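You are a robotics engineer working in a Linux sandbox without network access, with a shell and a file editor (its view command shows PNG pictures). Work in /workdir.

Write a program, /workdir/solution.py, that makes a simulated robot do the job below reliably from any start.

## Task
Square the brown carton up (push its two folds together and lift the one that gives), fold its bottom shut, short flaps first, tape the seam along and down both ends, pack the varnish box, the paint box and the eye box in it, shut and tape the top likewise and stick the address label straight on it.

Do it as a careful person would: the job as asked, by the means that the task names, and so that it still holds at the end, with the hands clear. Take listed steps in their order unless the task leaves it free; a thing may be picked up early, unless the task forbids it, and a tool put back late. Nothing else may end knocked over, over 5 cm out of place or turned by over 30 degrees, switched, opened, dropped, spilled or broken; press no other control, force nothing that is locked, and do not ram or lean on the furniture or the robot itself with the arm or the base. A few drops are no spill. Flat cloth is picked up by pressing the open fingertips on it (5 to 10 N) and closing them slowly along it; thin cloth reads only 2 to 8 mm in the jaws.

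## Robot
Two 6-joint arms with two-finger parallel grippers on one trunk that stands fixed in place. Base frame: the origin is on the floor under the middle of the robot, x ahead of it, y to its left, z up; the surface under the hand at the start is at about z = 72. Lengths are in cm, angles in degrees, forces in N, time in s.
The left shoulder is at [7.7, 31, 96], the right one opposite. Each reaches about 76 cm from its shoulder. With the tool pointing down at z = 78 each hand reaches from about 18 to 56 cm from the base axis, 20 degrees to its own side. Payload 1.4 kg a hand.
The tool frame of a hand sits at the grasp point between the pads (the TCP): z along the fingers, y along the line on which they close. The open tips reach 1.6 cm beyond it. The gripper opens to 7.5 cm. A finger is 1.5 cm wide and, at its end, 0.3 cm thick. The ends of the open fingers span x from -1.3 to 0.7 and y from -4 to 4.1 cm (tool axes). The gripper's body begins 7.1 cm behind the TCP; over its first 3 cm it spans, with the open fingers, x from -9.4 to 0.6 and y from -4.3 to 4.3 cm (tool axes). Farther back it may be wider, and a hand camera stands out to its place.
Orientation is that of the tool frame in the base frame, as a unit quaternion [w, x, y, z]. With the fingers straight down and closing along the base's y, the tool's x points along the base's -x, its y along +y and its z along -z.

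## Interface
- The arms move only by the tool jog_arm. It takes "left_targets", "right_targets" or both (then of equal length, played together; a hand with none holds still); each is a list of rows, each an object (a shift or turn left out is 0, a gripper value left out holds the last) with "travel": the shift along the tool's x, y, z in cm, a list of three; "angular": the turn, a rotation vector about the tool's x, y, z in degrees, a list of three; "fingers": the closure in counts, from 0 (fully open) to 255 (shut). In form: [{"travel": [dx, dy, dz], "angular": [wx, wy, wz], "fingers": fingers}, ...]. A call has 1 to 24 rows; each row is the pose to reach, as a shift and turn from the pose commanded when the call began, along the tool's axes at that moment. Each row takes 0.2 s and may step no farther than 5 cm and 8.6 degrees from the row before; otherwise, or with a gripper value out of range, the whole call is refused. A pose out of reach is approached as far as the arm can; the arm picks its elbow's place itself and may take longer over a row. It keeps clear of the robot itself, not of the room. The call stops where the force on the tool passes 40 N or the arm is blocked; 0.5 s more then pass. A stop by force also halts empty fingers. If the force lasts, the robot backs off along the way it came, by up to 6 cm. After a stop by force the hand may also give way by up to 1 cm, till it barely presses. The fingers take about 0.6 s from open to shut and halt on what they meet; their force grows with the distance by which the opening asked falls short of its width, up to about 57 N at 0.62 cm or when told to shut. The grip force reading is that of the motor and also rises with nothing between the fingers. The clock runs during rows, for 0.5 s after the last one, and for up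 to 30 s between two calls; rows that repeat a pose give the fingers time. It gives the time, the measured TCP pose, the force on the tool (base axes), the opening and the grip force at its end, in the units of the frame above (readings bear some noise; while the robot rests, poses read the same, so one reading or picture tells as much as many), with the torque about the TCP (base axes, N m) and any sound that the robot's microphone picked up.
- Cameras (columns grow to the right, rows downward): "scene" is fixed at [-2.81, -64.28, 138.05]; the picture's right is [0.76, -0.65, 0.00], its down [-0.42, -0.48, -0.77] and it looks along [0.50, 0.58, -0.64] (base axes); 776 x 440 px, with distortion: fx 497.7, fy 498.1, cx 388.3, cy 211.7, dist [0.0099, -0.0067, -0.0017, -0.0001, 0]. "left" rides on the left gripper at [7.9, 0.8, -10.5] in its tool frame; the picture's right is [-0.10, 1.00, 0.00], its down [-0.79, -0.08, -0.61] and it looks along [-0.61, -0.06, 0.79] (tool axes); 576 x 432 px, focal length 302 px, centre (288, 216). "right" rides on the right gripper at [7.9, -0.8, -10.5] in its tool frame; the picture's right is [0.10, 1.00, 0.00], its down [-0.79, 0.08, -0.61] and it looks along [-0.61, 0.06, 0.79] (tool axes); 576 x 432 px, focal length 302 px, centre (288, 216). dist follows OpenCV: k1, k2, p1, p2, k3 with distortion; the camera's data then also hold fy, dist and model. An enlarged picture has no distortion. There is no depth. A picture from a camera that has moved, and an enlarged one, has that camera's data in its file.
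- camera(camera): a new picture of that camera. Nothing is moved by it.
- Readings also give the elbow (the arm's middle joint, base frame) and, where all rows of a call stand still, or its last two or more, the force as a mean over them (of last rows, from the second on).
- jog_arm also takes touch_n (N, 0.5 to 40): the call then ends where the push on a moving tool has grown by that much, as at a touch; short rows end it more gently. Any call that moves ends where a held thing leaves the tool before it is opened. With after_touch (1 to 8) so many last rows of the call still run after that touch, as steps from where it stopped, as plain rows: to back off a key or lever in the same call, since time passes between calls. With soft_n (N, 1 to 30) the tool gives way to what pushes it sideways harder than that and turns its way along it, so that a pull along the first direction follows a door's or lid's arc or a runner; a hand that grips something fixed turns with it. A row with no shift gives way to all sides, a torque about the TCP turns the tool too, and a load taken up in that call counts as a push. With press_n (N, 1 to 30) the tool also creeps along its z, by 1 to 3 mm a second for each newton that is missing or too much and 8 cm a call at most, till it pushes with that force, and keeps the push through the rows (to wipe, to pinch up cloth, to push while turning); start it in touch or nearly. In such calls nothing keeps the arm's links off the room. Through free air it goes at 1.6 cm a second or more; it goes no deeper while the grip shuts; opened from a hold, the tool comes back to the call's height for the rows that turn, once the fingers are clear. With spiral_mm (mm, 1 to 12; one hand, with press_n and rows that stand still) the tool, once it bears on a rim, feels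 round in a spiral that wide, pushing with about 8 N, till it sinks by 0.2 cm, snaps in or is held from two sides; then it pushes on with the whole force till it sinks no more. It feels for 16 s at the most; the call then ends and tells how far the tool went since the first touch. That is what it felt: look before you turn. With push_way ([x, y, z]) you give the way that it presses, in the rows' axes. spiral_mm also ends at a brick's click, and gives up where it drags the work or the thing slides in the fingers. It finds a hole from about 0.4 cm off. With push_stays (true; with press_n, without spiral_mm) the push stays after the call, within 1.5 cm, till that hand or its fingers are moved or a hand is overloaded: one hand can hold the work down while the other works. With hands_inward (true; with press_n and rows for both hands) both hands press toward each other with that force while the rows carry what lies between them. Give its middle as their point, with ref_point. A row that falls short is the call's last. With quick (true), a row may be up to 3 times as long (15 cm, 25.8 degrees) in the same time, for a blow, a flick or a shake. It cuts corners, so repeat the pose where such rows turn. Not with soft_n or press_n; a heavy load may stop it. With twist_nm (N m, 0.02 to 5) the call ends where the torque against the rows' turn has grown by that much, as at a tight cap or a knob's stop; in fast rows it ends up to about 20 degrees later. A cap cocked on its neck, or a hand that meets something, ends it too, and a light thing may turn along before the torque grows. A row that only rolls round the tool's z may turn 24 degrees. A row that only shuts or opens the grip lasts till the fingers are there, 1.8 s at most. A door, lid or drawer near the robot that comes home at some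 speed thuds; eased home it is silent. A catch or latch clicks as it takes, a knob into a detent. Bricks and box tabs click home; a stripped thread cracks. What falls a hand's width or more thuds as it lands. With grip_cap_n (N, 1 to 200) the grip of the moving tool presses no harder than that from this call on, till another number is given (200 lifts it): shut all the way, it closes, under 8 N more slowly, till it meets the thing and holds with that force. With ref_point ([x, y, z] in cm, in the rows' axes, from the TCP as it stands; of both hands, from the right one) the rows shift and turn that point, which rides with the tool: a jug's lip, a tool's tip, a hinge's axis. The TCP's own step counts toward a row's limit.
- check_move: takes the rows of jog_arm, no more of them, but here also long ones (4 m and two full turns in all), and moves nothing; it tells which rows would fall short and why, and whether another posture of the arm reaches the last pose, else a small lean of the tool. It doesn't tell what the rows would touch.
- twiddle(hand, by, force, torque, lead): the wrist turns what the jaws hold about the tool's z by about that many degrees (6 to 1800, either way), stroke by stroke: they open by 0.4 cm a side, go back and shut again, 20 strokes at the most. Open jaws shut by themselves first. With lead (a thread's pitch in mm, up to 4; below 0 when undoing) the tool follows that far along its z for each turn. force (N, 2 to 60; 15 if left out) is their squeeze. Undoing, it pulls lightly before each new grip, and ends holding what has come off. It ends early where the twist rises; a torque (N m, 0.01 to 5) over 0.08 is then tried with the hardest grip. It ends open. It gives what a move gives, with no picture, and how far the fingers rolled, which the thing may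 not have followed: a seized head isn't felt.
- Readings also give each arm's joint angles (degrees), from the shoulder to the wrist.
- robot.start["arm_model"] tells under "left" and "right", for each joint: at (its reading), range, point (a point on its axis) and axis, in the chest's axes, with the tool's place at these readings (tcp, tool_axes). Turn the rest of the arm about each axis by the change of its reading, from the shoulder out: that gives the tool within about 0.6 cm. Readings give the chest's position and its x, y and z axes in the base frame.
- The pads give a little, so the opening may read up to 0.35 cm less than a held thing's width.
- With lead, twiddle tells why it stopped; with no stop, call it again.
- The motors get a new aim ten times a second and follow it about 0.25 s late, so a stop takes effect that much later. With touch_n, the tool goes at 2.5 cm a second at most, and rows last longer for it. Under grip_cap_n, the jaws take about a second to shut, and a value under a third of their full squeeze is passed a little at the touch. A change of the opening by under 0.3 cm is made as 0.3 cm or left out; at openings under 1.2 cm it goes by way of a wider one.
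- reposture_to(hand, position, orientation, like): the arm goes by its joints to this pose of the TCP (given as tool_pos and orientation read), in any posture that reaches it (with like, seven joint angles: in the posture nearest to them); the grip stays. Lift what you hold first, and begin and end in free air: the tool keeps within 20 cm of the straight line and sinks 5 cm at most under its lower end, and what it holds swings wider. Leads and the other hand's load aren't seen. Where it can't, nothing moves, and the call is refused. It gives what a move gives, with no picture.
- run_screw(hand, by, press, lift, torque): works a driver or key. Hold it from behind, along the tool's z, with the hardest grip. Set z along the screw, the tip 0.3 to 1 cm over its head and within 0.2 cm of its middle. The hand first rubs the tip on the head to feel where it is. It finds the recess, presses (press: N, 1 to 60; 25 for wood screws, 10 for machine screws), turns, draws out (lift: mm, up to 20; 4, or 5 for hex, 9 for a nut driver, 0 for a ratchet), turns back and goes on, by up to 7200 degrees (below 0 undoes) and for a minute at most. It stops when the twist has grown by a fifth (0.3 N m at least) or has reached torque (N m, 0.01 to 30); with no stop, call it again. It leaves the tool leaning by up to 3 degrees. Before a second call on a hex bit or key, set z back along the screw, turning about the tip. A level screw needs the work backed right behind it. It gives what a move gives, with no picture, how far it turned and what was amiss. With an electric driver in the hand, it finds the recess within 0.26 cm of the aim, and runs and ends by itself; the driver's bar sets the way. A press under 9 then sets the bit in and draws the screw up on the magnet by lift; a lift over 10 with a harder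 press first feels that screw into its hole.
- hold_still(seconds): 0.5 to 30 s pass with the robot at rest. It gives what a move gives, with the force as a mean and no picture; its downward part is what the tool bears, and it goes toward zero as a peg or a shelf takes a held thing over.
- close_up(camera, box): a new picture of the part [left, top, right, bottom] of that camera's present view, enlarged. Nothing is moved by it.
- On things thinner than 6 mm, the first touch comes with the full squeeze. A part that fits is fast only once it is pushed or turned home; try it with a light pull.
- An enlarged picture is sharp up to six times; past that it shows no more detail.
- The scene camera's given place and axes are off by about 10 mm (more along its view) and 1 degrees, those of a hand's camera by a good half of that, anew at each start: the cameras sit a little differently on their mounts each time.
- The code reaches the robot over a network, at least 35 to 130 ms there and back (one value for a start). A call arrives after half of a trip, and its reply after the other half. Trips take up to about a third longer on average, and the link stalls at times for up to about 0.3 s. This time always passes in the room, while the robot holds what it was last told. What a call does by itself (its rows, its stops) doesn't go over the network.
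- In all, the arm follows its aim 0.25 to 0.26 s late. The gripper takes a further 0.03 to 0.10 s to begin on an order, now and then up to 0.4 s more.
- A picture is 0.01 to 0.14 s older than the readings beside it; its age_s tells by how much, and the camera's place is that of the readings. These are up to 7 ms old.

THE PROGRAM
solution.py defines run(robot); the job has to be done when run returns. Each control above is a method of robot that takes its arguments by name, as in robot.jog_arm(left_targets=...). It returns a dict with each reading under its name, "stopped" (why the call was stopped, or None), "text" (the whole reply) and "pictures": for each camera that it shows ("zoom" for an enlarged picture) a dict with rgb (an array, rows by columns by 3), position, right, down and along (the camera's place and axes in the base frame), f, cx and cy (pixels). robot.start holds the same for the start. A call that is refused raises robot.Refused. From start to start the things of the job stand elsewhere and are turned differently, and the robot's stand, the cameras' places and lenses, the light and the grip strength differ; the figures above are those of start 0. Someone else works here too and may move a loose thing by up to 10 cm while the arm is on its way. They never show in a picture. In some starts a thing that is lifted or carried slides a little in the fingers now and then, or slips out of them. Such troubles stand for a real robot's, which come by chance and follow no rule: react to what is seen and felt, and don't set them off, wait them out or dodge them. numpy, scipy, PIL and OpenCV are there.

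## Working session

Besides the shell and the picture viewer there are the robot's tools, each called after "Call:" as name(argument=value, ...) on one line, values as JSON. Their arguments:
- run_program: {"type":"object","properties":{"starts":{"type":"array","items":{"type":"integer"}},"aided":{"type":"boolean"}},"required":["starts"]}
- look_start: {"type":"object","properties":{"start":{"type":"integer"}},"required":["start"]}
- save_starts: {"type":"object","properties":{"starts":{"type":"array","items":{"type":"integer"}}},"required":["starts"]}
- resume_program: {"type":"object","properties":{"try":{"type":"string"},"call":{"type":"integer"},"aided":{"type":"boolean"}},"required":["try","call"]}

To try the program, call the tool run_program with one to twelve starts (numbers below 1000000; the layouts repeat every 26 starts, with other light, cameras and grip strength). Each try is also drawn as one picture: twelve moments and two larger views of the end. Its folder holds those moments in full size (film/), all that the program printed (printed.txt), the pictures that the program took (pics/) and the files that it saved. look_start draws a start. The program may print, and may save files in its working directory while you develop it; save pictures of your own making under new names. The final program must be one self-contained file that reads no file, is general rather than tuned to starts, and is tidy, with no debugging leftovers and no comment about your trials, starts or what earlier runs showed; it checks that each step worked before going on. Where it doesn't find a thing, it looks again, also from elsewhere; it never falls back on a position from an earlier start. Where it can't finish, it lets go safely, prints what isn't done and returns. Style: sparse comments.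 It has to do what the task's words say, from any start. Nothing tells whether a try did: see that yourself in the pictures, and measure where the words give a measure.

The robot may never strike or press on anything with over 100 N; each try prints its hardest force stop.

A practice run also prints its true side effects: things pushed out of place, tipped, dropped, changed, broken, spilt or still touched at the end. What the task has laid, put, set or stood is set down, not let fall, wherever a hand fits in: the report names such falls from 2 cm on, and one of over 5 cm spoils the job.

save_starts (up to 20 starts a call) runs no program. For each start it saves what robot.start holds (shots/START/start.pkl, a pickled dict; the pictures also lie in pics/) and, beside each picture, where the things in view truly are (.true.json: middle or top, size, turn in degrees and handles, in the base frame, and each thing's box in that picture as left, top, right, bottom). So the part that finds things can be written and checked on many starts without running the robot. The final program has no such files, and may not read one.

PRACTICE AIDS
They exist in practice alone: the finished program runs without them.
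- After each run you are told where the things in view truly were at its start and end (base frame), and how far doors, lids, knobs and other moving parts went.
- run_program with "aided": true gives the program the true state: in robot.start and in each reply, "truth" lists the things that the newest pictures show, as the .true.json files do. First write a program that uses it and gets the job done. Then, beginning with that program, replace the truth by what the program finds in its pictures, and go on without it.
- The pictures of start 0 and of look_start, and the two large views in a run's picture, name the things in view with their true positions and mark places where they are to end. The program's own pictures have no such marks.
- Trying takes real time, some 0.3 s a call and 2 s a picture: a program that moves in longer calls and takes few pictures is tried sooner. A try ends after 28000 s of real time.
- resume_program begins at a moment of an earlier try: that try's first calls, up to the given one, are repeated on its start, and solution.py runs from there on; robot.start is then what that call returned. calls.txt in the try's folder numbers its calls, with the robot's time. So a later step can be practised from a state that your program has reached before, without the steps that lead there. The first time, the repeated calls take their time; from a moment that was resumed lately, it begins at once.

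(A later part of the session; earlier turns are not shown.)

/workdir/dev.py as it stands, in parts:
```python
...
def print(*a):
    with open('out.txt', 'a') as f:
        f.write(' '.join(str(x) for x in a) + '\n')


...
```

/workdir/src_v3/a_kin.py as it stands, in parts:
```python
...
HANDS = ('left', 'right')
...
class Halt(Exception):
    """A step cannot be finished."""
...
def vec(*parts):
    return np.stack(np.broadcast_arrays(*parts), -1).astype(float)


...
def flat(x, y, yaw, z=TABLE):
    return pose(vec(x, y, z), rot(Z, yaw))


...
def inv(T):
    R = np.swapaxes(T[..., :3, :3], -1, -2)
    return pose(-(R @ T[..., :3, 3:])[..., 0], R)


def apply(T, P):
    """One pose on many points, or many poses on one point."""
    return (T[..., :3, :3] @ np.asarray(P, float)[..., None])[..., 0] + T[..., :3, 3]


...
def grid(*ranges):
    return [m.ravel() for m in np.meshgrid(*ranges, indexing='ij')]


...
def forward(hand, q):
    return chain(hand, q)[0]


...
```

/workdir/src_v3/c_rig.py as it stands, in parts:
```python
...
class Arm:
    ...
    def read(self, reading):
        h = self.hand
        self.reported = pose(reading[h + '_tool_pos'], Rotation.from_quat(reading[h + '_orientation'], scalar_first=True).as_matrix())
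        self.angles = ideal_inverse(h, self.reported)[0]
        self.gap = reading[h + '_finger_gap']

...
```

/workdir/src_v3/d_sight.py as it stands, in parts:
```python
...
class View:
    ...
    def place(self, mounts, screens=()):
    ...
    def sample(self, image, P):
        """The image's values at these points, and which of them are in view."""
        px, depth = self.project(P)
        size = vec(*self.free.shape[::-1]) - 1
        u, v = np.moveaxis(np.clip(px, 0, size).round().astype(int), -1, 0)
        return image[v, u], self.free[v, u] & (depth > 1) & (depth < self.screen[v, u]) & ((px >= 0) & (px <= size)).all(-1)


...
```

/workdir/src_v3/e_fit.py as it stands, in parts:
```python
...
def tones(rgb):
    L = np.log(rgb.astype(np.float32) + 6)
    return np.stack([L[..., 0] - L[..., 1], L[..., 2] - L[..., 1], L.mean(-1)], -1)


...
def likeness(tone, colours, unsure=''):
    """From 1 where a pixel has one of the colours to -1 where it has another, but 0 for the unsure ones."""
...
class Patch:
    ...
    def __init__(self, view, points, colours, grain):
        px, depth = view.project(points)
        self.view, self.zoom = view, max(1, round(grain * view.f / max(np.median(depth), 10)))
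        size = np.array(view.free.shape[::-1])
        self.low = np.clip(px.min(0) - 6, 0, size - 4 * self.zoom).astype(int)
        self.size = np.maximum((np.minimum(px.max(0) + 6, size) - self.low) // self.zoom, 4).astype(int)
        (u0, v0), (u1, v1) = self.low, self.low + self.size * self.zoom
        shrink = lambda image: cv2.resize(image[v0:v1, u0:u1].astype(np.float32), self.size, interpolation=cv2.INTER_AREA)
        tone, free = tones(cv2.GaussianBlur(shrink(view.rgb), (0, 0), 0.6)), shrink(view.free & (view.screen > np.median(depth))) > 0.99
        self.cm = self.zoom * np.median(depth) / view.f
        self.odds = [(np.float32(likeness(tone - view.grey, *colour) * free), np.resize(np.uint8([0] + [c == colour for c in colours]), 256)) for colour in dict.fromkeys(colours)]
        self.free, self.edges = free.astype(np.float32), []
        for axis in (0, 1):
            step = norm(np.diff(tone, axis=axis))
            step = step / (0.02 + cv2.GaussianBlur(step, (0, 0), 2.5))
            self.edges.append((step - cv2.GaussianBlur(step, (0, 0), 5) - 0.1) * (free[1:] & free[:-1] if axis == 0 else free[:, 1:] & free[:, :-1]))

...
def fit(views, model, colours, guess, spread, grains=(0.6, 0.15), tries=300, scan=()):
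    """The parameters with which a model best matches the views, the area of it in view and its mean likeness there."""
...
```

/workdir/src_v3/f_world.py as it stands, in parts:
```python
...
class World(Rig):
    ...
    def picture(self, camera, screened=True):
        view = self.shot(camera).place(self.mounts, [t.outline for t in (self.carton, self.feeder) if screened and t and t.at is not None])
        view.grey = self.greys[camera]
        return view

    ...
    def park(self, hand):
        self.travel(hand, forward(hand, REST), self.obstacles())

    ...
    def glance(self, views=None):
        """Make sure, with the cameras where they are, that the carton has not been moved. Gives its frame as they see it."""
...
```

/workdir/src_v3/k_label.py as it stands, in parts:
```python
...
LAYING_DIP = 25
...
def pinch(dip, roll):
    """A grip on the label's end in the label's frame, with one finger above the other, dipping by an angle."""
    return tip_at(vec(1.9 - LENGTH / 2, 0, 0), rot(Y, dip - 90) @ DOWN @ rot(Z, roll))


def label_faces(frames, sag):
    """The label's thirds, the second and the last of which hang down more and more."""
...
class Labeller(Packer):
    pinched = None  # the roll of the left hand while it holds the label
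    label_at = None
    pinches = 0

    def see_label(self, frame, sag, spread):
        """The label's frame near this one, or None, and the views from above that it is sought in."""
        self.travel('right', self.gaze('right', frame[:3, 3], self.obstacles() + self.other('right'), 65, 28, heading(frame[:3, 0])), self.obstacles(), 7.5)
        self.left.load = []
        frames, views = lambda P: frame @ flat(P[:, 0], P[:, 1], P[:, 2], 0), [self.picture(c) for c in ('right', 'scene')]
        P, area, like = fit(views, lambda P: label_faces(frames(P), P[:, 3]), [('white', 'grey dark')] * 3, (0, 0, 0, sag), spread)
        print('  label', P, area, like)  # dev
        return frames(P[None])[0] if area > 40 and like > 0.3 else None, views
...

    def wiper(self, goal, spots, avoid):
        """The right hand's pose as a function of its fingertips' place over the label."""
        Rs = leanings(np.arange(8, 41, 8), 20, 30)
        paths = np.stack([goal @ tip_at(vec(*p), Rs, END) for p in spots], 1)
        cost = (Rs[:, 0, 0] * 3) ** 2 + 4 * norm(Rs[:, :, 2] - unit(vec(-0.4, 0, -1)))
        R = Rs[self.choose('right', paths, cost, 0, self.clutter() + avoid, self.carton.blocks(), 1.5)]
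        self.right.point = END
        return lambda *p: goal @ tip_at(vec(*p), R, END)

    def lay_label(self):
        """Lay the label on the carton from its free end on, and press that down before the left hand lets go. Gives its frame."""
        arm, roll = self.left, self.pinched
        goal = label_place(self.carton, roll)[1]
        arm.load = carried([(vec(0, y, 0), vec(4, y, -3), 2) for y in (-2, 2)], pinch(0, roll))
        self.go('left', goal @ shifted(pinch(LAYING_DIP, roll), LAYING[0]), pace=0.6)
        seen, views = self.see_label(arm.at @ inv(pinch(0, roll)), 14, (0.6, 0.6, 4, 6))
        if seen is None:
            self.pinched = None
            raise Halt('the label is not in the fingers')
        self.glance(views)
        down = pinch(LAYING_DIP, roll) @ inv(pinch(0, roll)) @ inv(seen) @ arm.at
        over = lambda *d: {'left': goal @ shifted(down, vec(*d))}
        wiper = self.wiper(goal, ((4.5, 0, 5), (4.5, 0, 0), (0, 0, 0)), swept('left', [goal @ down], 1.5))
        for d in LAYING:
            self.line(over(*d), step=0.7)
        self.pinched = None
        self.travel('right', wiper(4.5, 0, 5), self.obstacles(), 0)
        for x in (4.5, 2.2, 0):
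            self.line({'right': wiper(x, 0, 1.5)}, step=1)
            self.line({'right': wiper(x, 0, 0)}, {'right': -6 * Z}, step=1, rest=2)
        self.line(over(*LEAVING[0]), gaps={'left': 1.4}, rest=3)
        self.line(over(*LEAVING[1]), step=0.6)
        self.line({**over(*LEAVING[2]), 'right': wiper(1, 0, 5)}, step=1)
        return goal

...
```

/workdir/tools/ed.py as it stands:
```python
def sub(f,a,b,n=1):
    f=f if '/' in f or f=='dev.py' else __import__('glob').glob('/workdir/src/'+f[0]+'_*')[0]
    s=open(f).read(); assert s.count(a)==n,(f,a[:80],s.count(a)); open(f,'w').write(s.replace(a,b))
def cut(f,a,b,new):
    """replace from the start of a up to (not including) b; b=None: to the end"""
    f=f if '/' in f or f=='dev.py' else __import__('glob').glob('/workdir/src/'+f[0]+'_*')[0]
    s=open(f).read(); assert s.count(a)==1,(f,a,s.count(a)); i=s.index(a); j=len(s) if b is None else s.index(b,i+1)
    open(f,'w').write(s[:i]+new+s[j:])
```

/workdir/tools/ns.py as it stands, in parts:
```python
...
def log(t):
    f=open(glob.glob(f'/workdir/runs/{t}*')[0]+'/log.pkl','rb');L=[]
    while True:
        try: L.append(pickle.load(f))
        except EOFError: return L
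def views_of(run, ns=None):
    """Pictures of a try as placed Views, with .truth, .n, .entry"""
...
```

View /tmp/l.png

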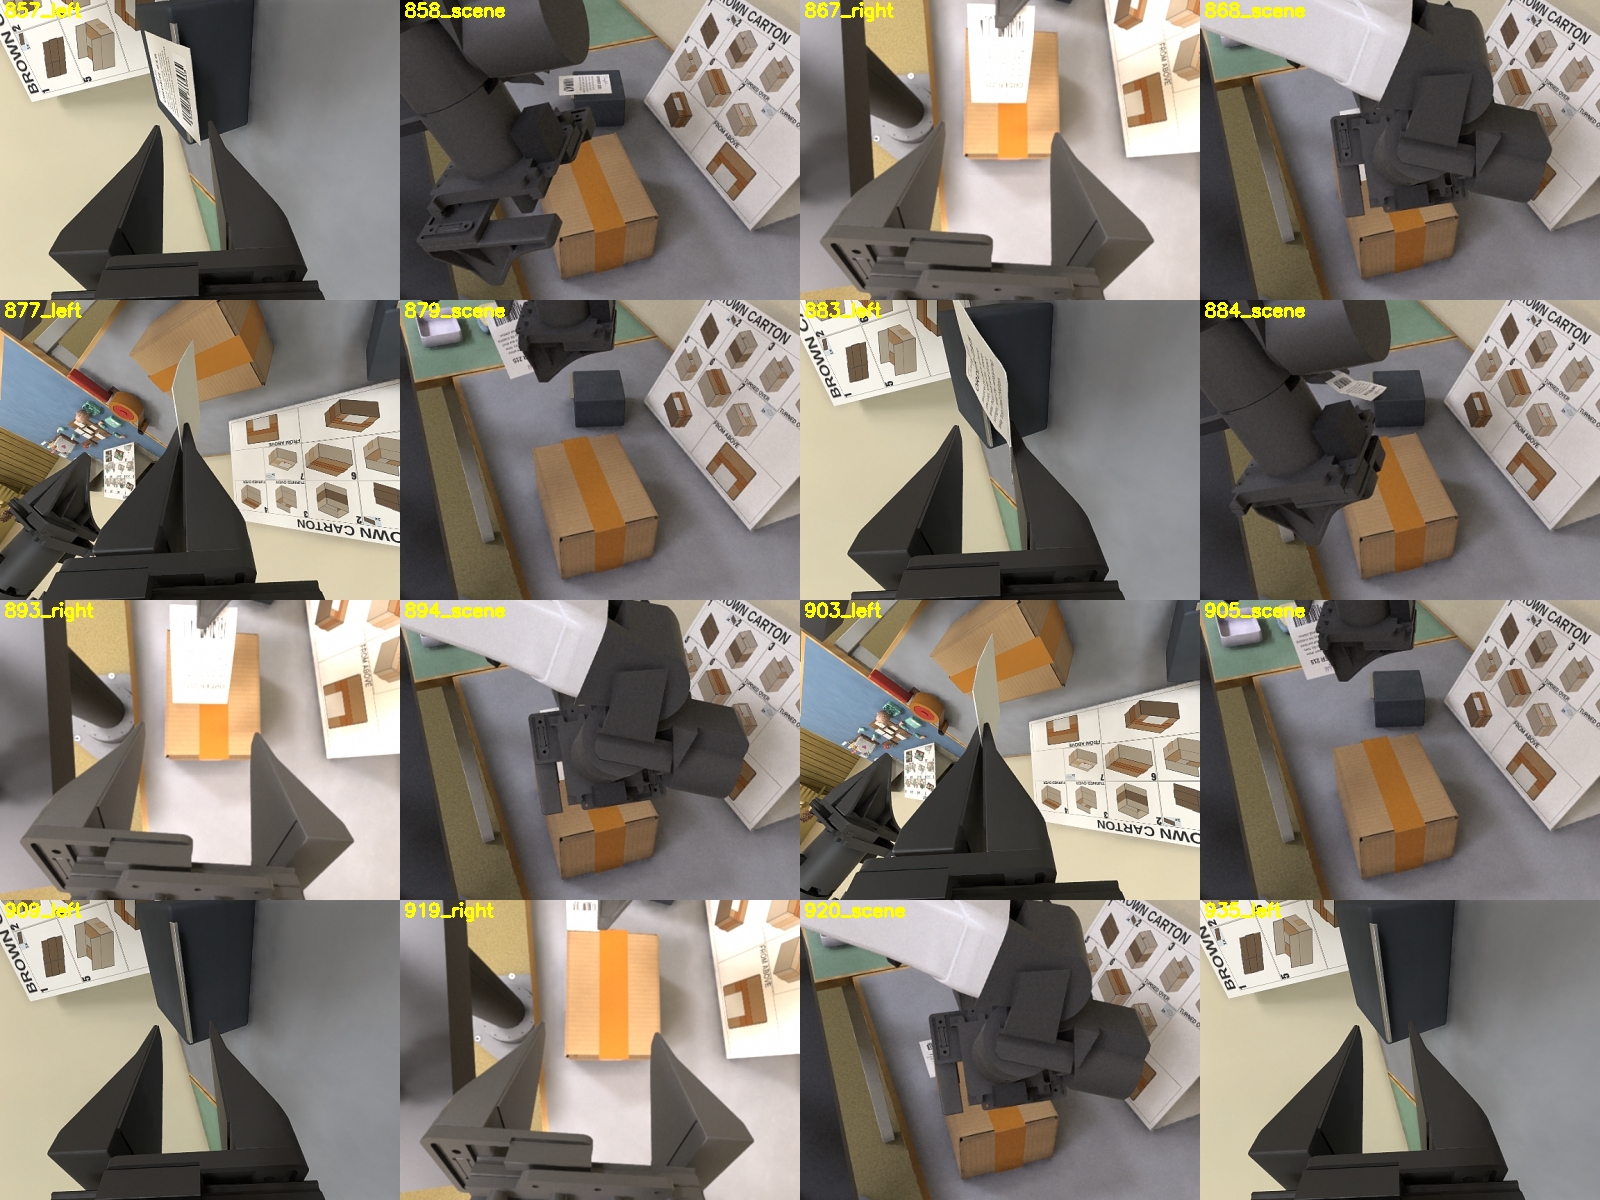

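View /tmp/chk1.png

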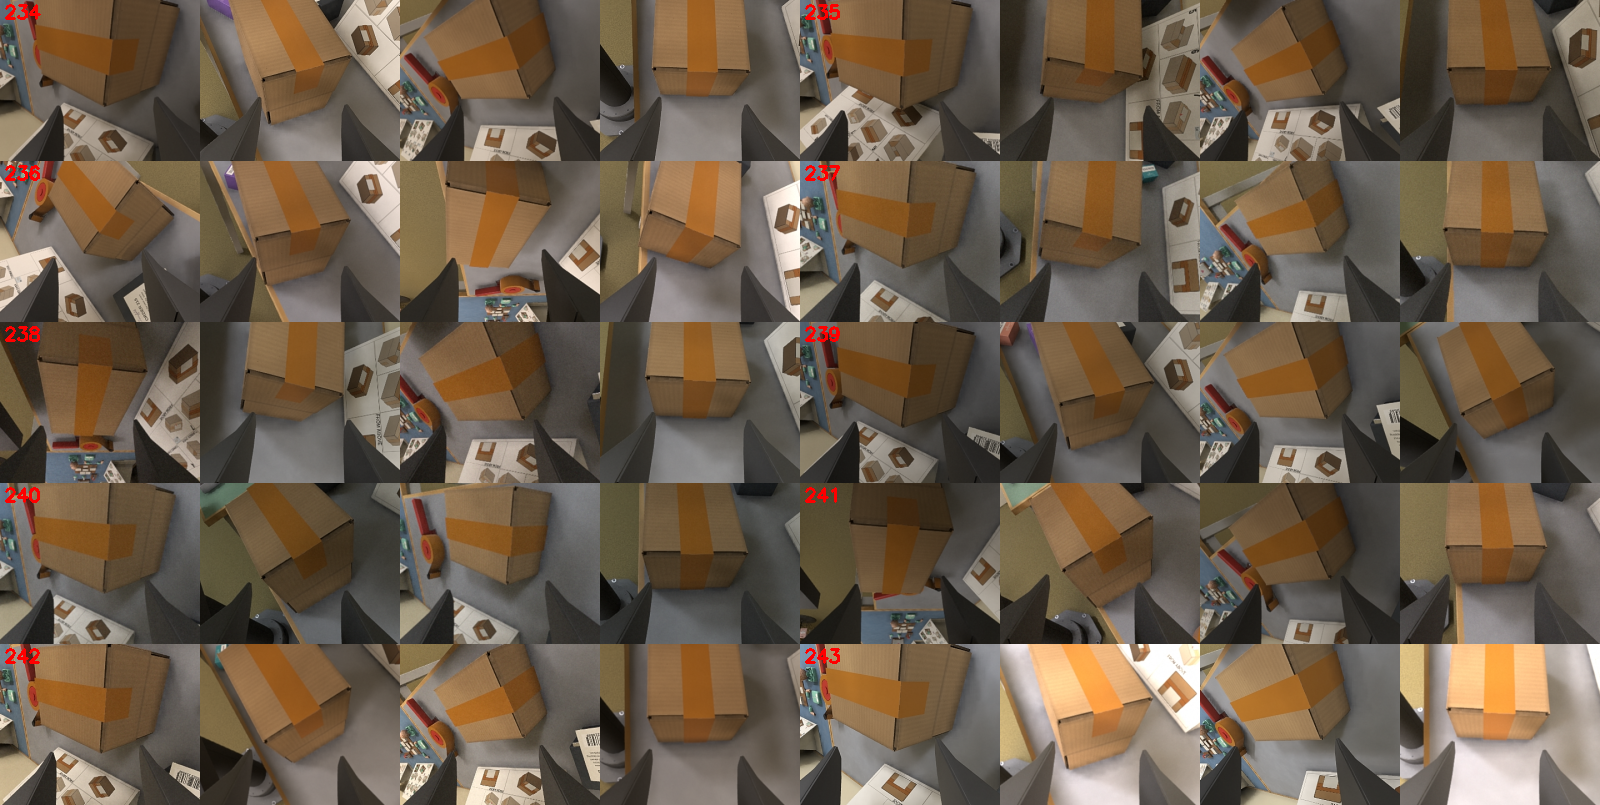

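View /tmp/chk2.png

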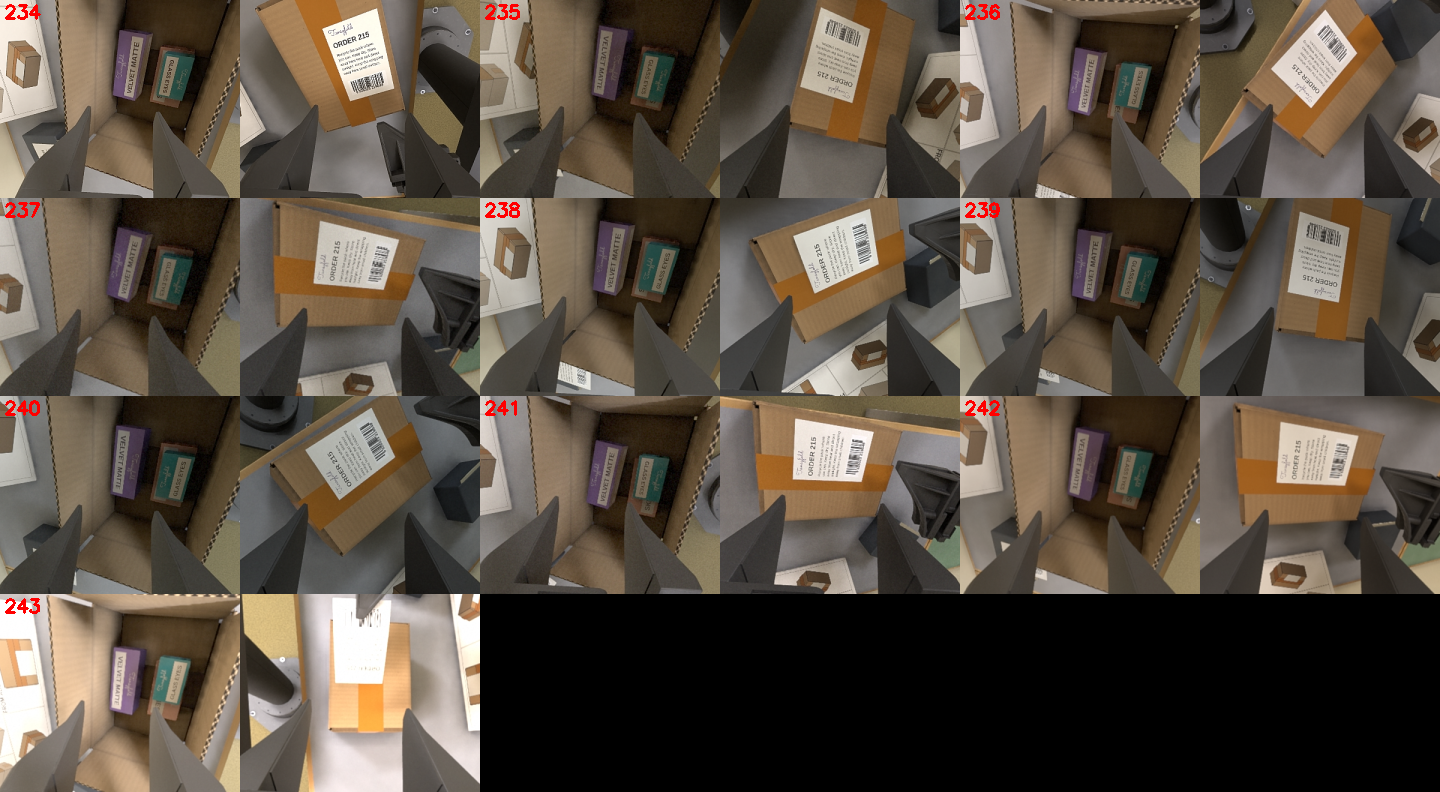

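```bash
cd /workdir; export PYTHONPATH=tools:$PYTHONPATH; python3 - <<'EOF'
from ns import *
d='runs/102_start243/pics/'
i=cv2.imread(d+'867_right.png')[:,:,::-1]
for n,(u,v) in dict(label=(270,130),label2=(315,100),table=(330,280),table2=(430,170),card=(345,190),tape=(300,190)).items(): print(n,i[v-3:v+4,u-3:u+4].reshape(-1,3).mean(0))
g=tones(i)[260:300,280:340].reshape(-1,3).mean(0);print(g)
t=tones(cv2.GaussianBlur(i,(0,0),0.6))-g
L=likeness(t,'white','grey dark');print('like on label',L[20:140,255:320].mean(),'glare share',(i[20:140,255:320].min(-1)>247).mean())
glare=cv2.GaussianBlur(i,(0,0),0.6).min(-1)>247
cv2.imwrite('/tmp/l.png',np.hstack([i[:,:,::-1],cv2.cvtColor(np.uint8(127+127*L),cv2.COLOR_GRAY2BGR),cv2.cvtColor(np.uint8(127+127*np.where(glare,1,L)),cv2.COLOR_GRAY2BGR)]))
EOF
sed -n '/^class View/,/^def /p' src/d_sight.py | head -60
```

```text
label [254.41 254.35 254.22]
label2 [254.1  253.65 252.31]
table [216.53 203.08 197.92]
table2 [194.55 182.41 175.18]
card [244.57 187.51 130.8 ]
tape [254.71 166.02  65.04]
[ 0.06 -0.01  5.41]
like on label 0.0 glare share 0.8232051282051283
class View:
    """A picture without distortion, the pose of its camera, where the robot hides the room, and from what depth on big things do."""

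    def __init__(self, camera, picture, arms):
        self.camera, self.f, self.centre = camera, picture['f'], vec(picture['cx'], picture['cy']) - 0.5
        self.rgb = np.ascontiguousarray(picture['rgb'], np.uint8)
        if picture.get('dist') is not None:
            lens = lambda fy: np.array([[self.f, 0, self.centre[0]], [0, fy, self.centre[1]], [0, 0, 1]])
            self.rgb = cv2.undistort(self.rgb, lens(picture['fy']), np.asarray(picture['dist'], float), None, lens(self.f))
        self.reported = pose(picture['position'], Rotation.from_matrix(np.transpose([picture[k] for k in ('right', 'down', 'along')])).as_matrix())
        self.arms = {h: (arm.angles, arm.gap, arm.load) for h, arm in arms.items()}
        if camera in HANDS:
            self.mount = inv(arms[camera].reported) @ self.reported

    def place(self, mounts, screens=()):
        given, error = mounts[self.camera]
        self.pose = self.reported @ error
        if self.camera in HANDS:
            self.q = ideal_inverse(self.camera, self.reported @ inv(given))[0]
            self.pose = forward(self.camera, self.q) @ given @ error
        hulls = [corners((-27, -42, 86), (13, 42, 90.5))]
        for h, (q, gap, load) in self.arms.items():
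            gripper, rest = arm_hulls(h, q, gap)
            hulls += gripper + rest * (h != self.camera) + [rod_hull(*apply(forward(h, q), [a, b]), r) for a, b, r in load]
        self.free, self.screen = self.cover(hulls) == 0, np.full(self.rgb.shape[:2], np.inf, np.float32)
        for P in screens:
            self.screen = np.where(self.cover([P]), np.minimum(self.screen, self.project(P.mean(0))[1] + 6), self.screen)
        return self

    def project(self, P):
        d = (P - self.pose[:3, 3]) @ self.pose[:3, :3]
        return d[..., :2] / np.maximum(d[..., 2:], 0.5) * self.f + self.centre, d[..., 2]

    def cover(self, hulls):
        mask = np.zeros(self.rgb.shape[:2], np.uint8)
        for P in hulls:
            px, depth = self.project(np.concatenate([P, ((P + P[:, None]) / 2).reshape(-1, 3)]))
            if (depth > 1).any():
                cv2.fillConvexPoly(mask, cv2.convexHull(px[depth > 1].round().astype(np.int32)), 1)
        return mask

    def sample(self, image, P):
        """The image's values at these points, and which of them are in view."""
        px, depth = self.project(P)
        size = vec(*self.free.shape[::-1]) - 1
        u, v = np.moveaxis(np.clip(px, 0, size).round().astype(int), -1, 0)
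        return image[v, u], self.free[v, u] & (depth > 1) & (depth < self.screen[v, u]) & ((px >= 0) & (px <= size)).all(-1)


# ------------------------------------------------------------- calibration

ARM_SPREAD = np.repeat([1, 2.5, 1.5, 1, 0.5, 0.5], 3)
SPREAD = np.concatenate([ARM_SPREAD, ARM_SPREAD, (1, 1, 1.5, 1, 1, 1)])


def features(view):
```

View /tmp/l.png

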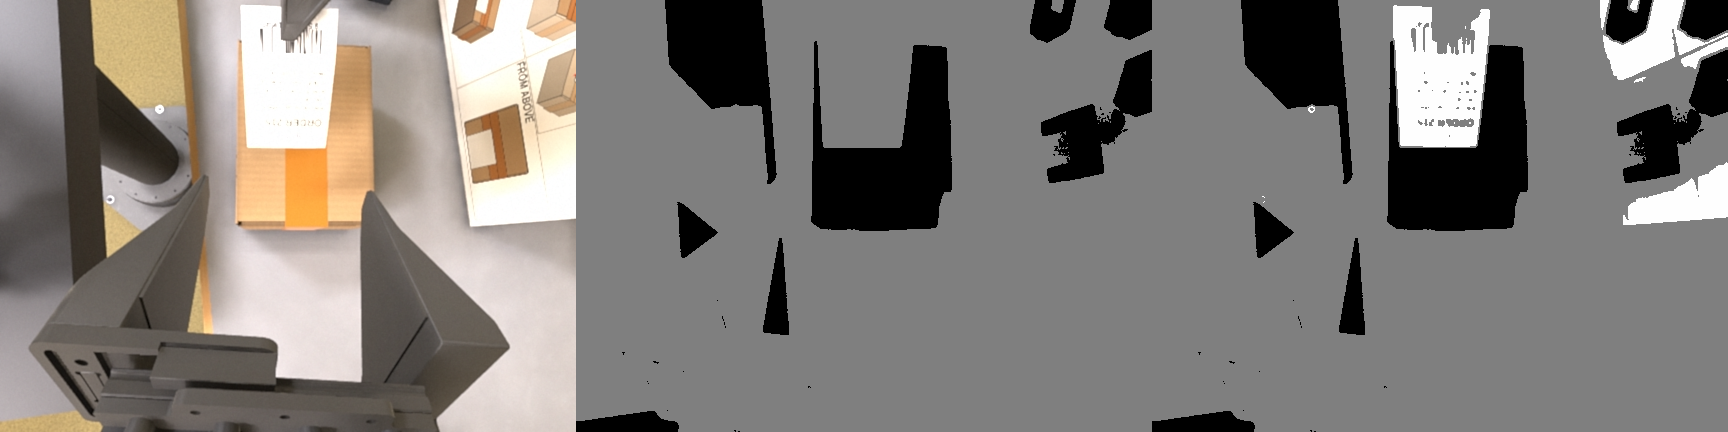

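```bash
cd /workdir && export PYTHONPATH=tools:$PYTHONPATH; cat > /tmp/e2.py <<'EOF'
from ed import *
sub('e','''        self.odds = [(np.float32(likeness(tone - view.grey, *colour) * free), np.resize(np.uint8([0] + [c == colour for c in colours]), 256)) for colour in dict.fromkeys(colours)]
''','''        glare = shrink(view.rgb).min(-1) > 240  # overexposed white cannot show its true brightness
        odds = lambda colour: np.float32(np.where(glare & (colour[0] == 'white'), 1, likeness(tone - view.grey, *colour)) * free)
        self.odds = [(odds(colour), np.resize(np.uint8([0] + [c == colour for c in colours]), 256)) for colour in dict.fromkeys(colours)]
''')
sub('k','''    pinches = 0
''','''    pinches, peeled = 0, False
''')
sub('k','''    def wiper(self, goal''','''    def feeder_bare(self):
        """True if the feeder's dark top shows where the label lay."""
        for h in HANDS:
            self.park(h)
        view = self.picture('scene', screened=False)
        tone, ok = view.sample(tones(view.rgb) - view.grey, apply(self.feeder.at, vec(*grid(np.arange(-3.0, 3), np.arange(-3.0, 4), [7.5]))))
        return ok.sum() > 10 and np.median(tone[ok, 2]) < -0.35

    def wiper(self, goal''')
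sub('k','''        seen, views = self.see_label(arm.at @ inv(pinch(0, roll)), 14, (0.6, 0.6, 4, 6))
        if seen is None:
            self.pinched = None
            raise Halt('the label is not in the fingers')
        self.glance(views)
        down = pinch(LAYING_DIP, roll) @ inv(pinch(0, roll)) @ inv(seen) @ arm.at
''','''        expected = arm.at @ inv(pinch(0, roll))
        seen, views = self.see_label(expected, 14, (0.6, 0.6, 4, 6))
        if seen is None and not self.peeled:
            self.peeled = self.feeder_bare()
            self.pinched = roll if self.peeled else None
            raise Halt('the label is not to be seen in the fingers')
        self.glance(views)
        down = pinch(LAYING_DIP, roll) @ inv(pinch(0, roll)) @ inv(expected if seen is None else seen) @ arm.at
''')
EOF
python3 /tmp/e2.py && cat > /tmp/c2.py <<'EOF'
import os;os.environ['OMP_NUM_THREADS']=os.environ['OPENBLAS_NUM_THREADS']='1'
from ns import *
import re
for run in ('095_start186','095_start202','093_start172'):
    txt=open(f'/workdir/runs/{run}/out.txt').read();n0=int(re.findall(r'^(\d+) seen label feeder',txt,re.M)[-1])
    L=views_of(run,list(range(n0-1,n0+80)));F=L[:2];L=L[2:]
    def bare(v):
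        v.place(v.entry['plain']['mounts']);tone, ok = v.sample(tones(v.rgb) - v.grey, apply(v.entry['things']['label feeder'], vec(*grid(np.arange(-3.0, 3), np.arange(-3.0, 4), [7.5]))))
        return int(ok.sum()), round(float(np.median(tone[ok,2])),2) if ok.any() else None
    allv=[v for v in views_of(run) if v.camera=='scene' and v.entry['things'].get('label feeder') is not None and 'greys' in v.entry['plain']]
    print(run,'feeder',[(v.n-n0,*bare(v)) for v in allv[:3]+allv[-7:]])
    for V,held in ((L[:2],1),(L[2:4],0)):
        s=V[0].entry
        for v in V: v.place(s['plain']['mounts'])
        roll=s['plain'].get('pinched');frame=forward('left',s['arms']['left']['angles'])@inv(pinch(0,roll)) if held else s['plain']['label_at']
        frames=lambda P: frame @ flat(P[:, 0], P[:, 1], P[:, 2], 0)
        rgb,grey=V[0].rgb,V[0].grey
        for target in (None,190,225):
            gain=1 if target is None else (target+6)/np.exp(grey[2])
            V[0].rgb=np.uint8(np.clip(rgb*gain,0,255));V[0].grey=grey+np.float32((0,0,np.log(gain)))
            P,a,l=fit(V, lambda P: label_faces(frames(P), P[:, 3]), [('white', 'grey dark')]*3, (0, 0, 0, 14*held), (0.6, 0.6, 4, 6) if held else (1,1,4,0))
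            print('  ',held,target,P,round(a),round(l,2))
EOF
(timeout 100 python3 /tmp/c2.py > /tmp/o1 2>&1 &  SRC=src_v3 timeout 100 python3 /tmp/c2.py > /tmp/o2 2>&1; wait); cat /tmp/o1; echo OLD; grep -v feeder /tmp/o2
```

```text
095_start186 feeder [(-741, 4, 0.48), (-738, 0, None), (-724, 8, 0.46), (-20, 0, None), (-9, 42, 0.46), (0, 0, None), (10, 0, None), (29, 2, -0.76), (47, 3, -0.15), (58, 0, None)]
   1 None [-0.24  0.35 -1.63 13.47] 101 0.79
   1 190 [-0.24  0.32 -1.73 13.03] 100 0.74
   1 225 [-0.25  0.33 -1.59 12.64] 101 0.84
   0 None [0.03 0.2  0.33 0.  ] 146 0.83
   0 190 [0.09 0.17 0.37 0.  ] 146 0.8
   0 225 [ 0.07  0.24 -0.18  0.  ] 146 0.84
095_start202 feeder [(-727, 42, 0.34), (-724, 42, 0.29), (-710, 42, 0.33), (-22, 42, 0.44), (-11, 42, 0.38), (0, 42, 0.41), (10, 42, -0.76), (29, 5, -0.71), (47, 42, -0.73), (58, 42, -0.75)]
   1 None [-0.1   0.29  0.57 12.75] 81 0.63
   1 190 [-0.12  0.29  0.39 12.64] 81 0.61
   1 225 [-0.15  0.28  0.65 10.83] 81 0.7
   0 None [ 0.05 -0.11  0.26  0.  ] 151 0.75
   0 190 [ 0.04 -0.13  0.44  0.  ] 152 0.69
   0 225 [ 0.03 -0.16  0.63  0.  ] 152 0.7
093_start172 feeder [(-848, 42, 0.39), (-845, 42, 0.38), (-831, 42, 0.38), (-20, 42, 0.52), (-9, 42, 0.44), (0, 42, 0.48), (9, 42, -0.69), (28, 42, -0.63), (46, 42, -0.7), (57, 42, -0.69)]
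   1 None [ 1.14 -0.1   3.47 13.81] 129 0.81
   1 190 [ 1.13 -0.09  3.85 12.13] 128 0.77
   1 225 [ 0.72 -0.18  3.13  5.58] 133 0.79
   0 None [0.08 0.25 0.37 0.  ] 88 0.83
   0 190 [0.11 0.24 0.22 0.  ] 88 0.8
   0 225 [ 0.1   0.21 -0.25  0.  ] 88 0.88
OLD
   1 None [-0.24  0.35 -1.63 13.47] 101 0.79
   1 190 [-0.24  0.32 -1.52 12.83] 101 0.11
   1 225 [-0.25  0.32 -1.34 12.55] 101 0.12
   0 None [0.03 0.2  0.33 0.  ] 146 0.83
   0 190 [ 0.07  0.24 -0.13  0.  ] 146 0.29
   0 225 [0.03 0.24 1.52 0.  ] 145 0.29
   1 None [-0.1   0.29  0.57 12.75] 81 0.63
   1 190 [-0.1   0.3   0.41 12.47] 81 -0.01
   1 225 [-0.1   0.27  0.62 12.63] 81 -0.01
   0 None [ 0.05 -0.11  0.26  0.  ] 151 0.75
   0 190 [ 0.03 -0.17  0.74  0.  ] 152 0.29
   0 225 [ 0.04 -0.12  0.31  0.  ] 150 0.3
   1 None [ 1.14 -0.1   3.47 13.81] 129 0.81
   1 190 [ 1.14 -0.11  3.7  13.75] 130 0.21
   1 225 [ 1.16 -0.05  3.91 12.86] 128 0.22
   0 None [0.08 0.25 0.37 0.  ] 88 0.83
   0 190 [0.14 0.23 0.13 0.  ] 88 -0.01
   0 225 [0.12 0.22 0.28 0.  ] 88 -0.01
```

```bash
cd /workdir && python3 tools/final.py && cp solution.py final_v4.py && rm -rf src_v4 && cp -r src src_v4; grep -nE "open\(|pickle|G\[|truth|# dev" solution.py; grep -n "#" solution.py | grep -v "# ---" | cut -c1-190; head -16 solution.py
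```

```text
undefined []
unused ['_', 'run']
unread attributes []
2214 lines; prints: [2214, 1908, 2147, 2210, 2190]
2097:        self.go('left', goal @ shifted(pinch(LAYING_DIP, roll), LAYING[0]), pace=0.6)
2115:        self.line(over(*LEAVING[0]), gaps={'left': 1.4}, rest=3)
2116:        self.line(over(*LEAVING[1]), step=0.6)
2117:        self.line({**over(*LEAVING[2]), 'right': wiper(1, 0, 5)}, step=1)
132:ERRORS = {}  # by hand: the arm's true base pose and its joints' zero offsets
261:    # The robot guards its own body by its uncalibrated model.
664:# Log red over green, log blue over green and log brightness, against the table's grey; then their spreads.
716:        glare = shrink(view.rgb).min(-1) > 240  # overexposed white cannot show its true brightness
904:# From the inside outward: the roll, the roller and the tape between them; the handle; the roll's faces; the roller's ends; the plate.
909:GUN_RESTS = dict(plate=(0, 0), roll=(-90, 21), back=(180, 0), blade=(90, 7))  # by what it lies on: its roll about its length, and its pitch
962:# Each wall's upper crease: its place from the middle of the tube, the way inward, and half its length.
965:MOST_FOLDED = dict(near=60, far=60, left=100, right=100)  # as they rest without tape
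1054:# Joint angles from which a hand's camera looks over the table with the arm well above it.
1211:GENTLE = 0.4  # cm a row, where something hard may be met
1228:TURN = 82  # the hands' share of a quarter turn; the table does the rest
1488:# Each hand meets its fold with the corner of one fingertip, at the height that makes the right fold give.
1730:LEG = 6.0  # how far down an end wall the roller goes
1731:STEADYING = 11  # N; a fingertip that presses much harder digs into the card
1925:# Where each box goes across the carton. The eye box lies on the paint box.
2007:LAYING = np.array([(0, 0, 10), (2.2, 0, 7), (2.2, 0, 5.8), (0.9, 0, 3.8), (0.2, 0, 2), (0, 0, 0.7)])  # lets the free end stay where it lands
2033:    pinched = None  # the roll of the left hand while it holds the label
"""Open a flat carton, shut and tape its bottom, pack three boxes, shut and tape its top, and label it."""
import math
from dataclasses import dataclass, replace

import cv2
import numpy as np
from scipy.sparse import coo_matrix
from scipy.sparse.csgraph import connected_components
from scipy.spatial.transform import Rotation

X, Y, Z = EYE = np.eye(3)
HANDS = ('left', 'right')
SIDE = dict(left=1.0, right=-1.0)
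OTHER = dict(left='right', right='left', near='far', far='near')
TABLE = 72.0
```

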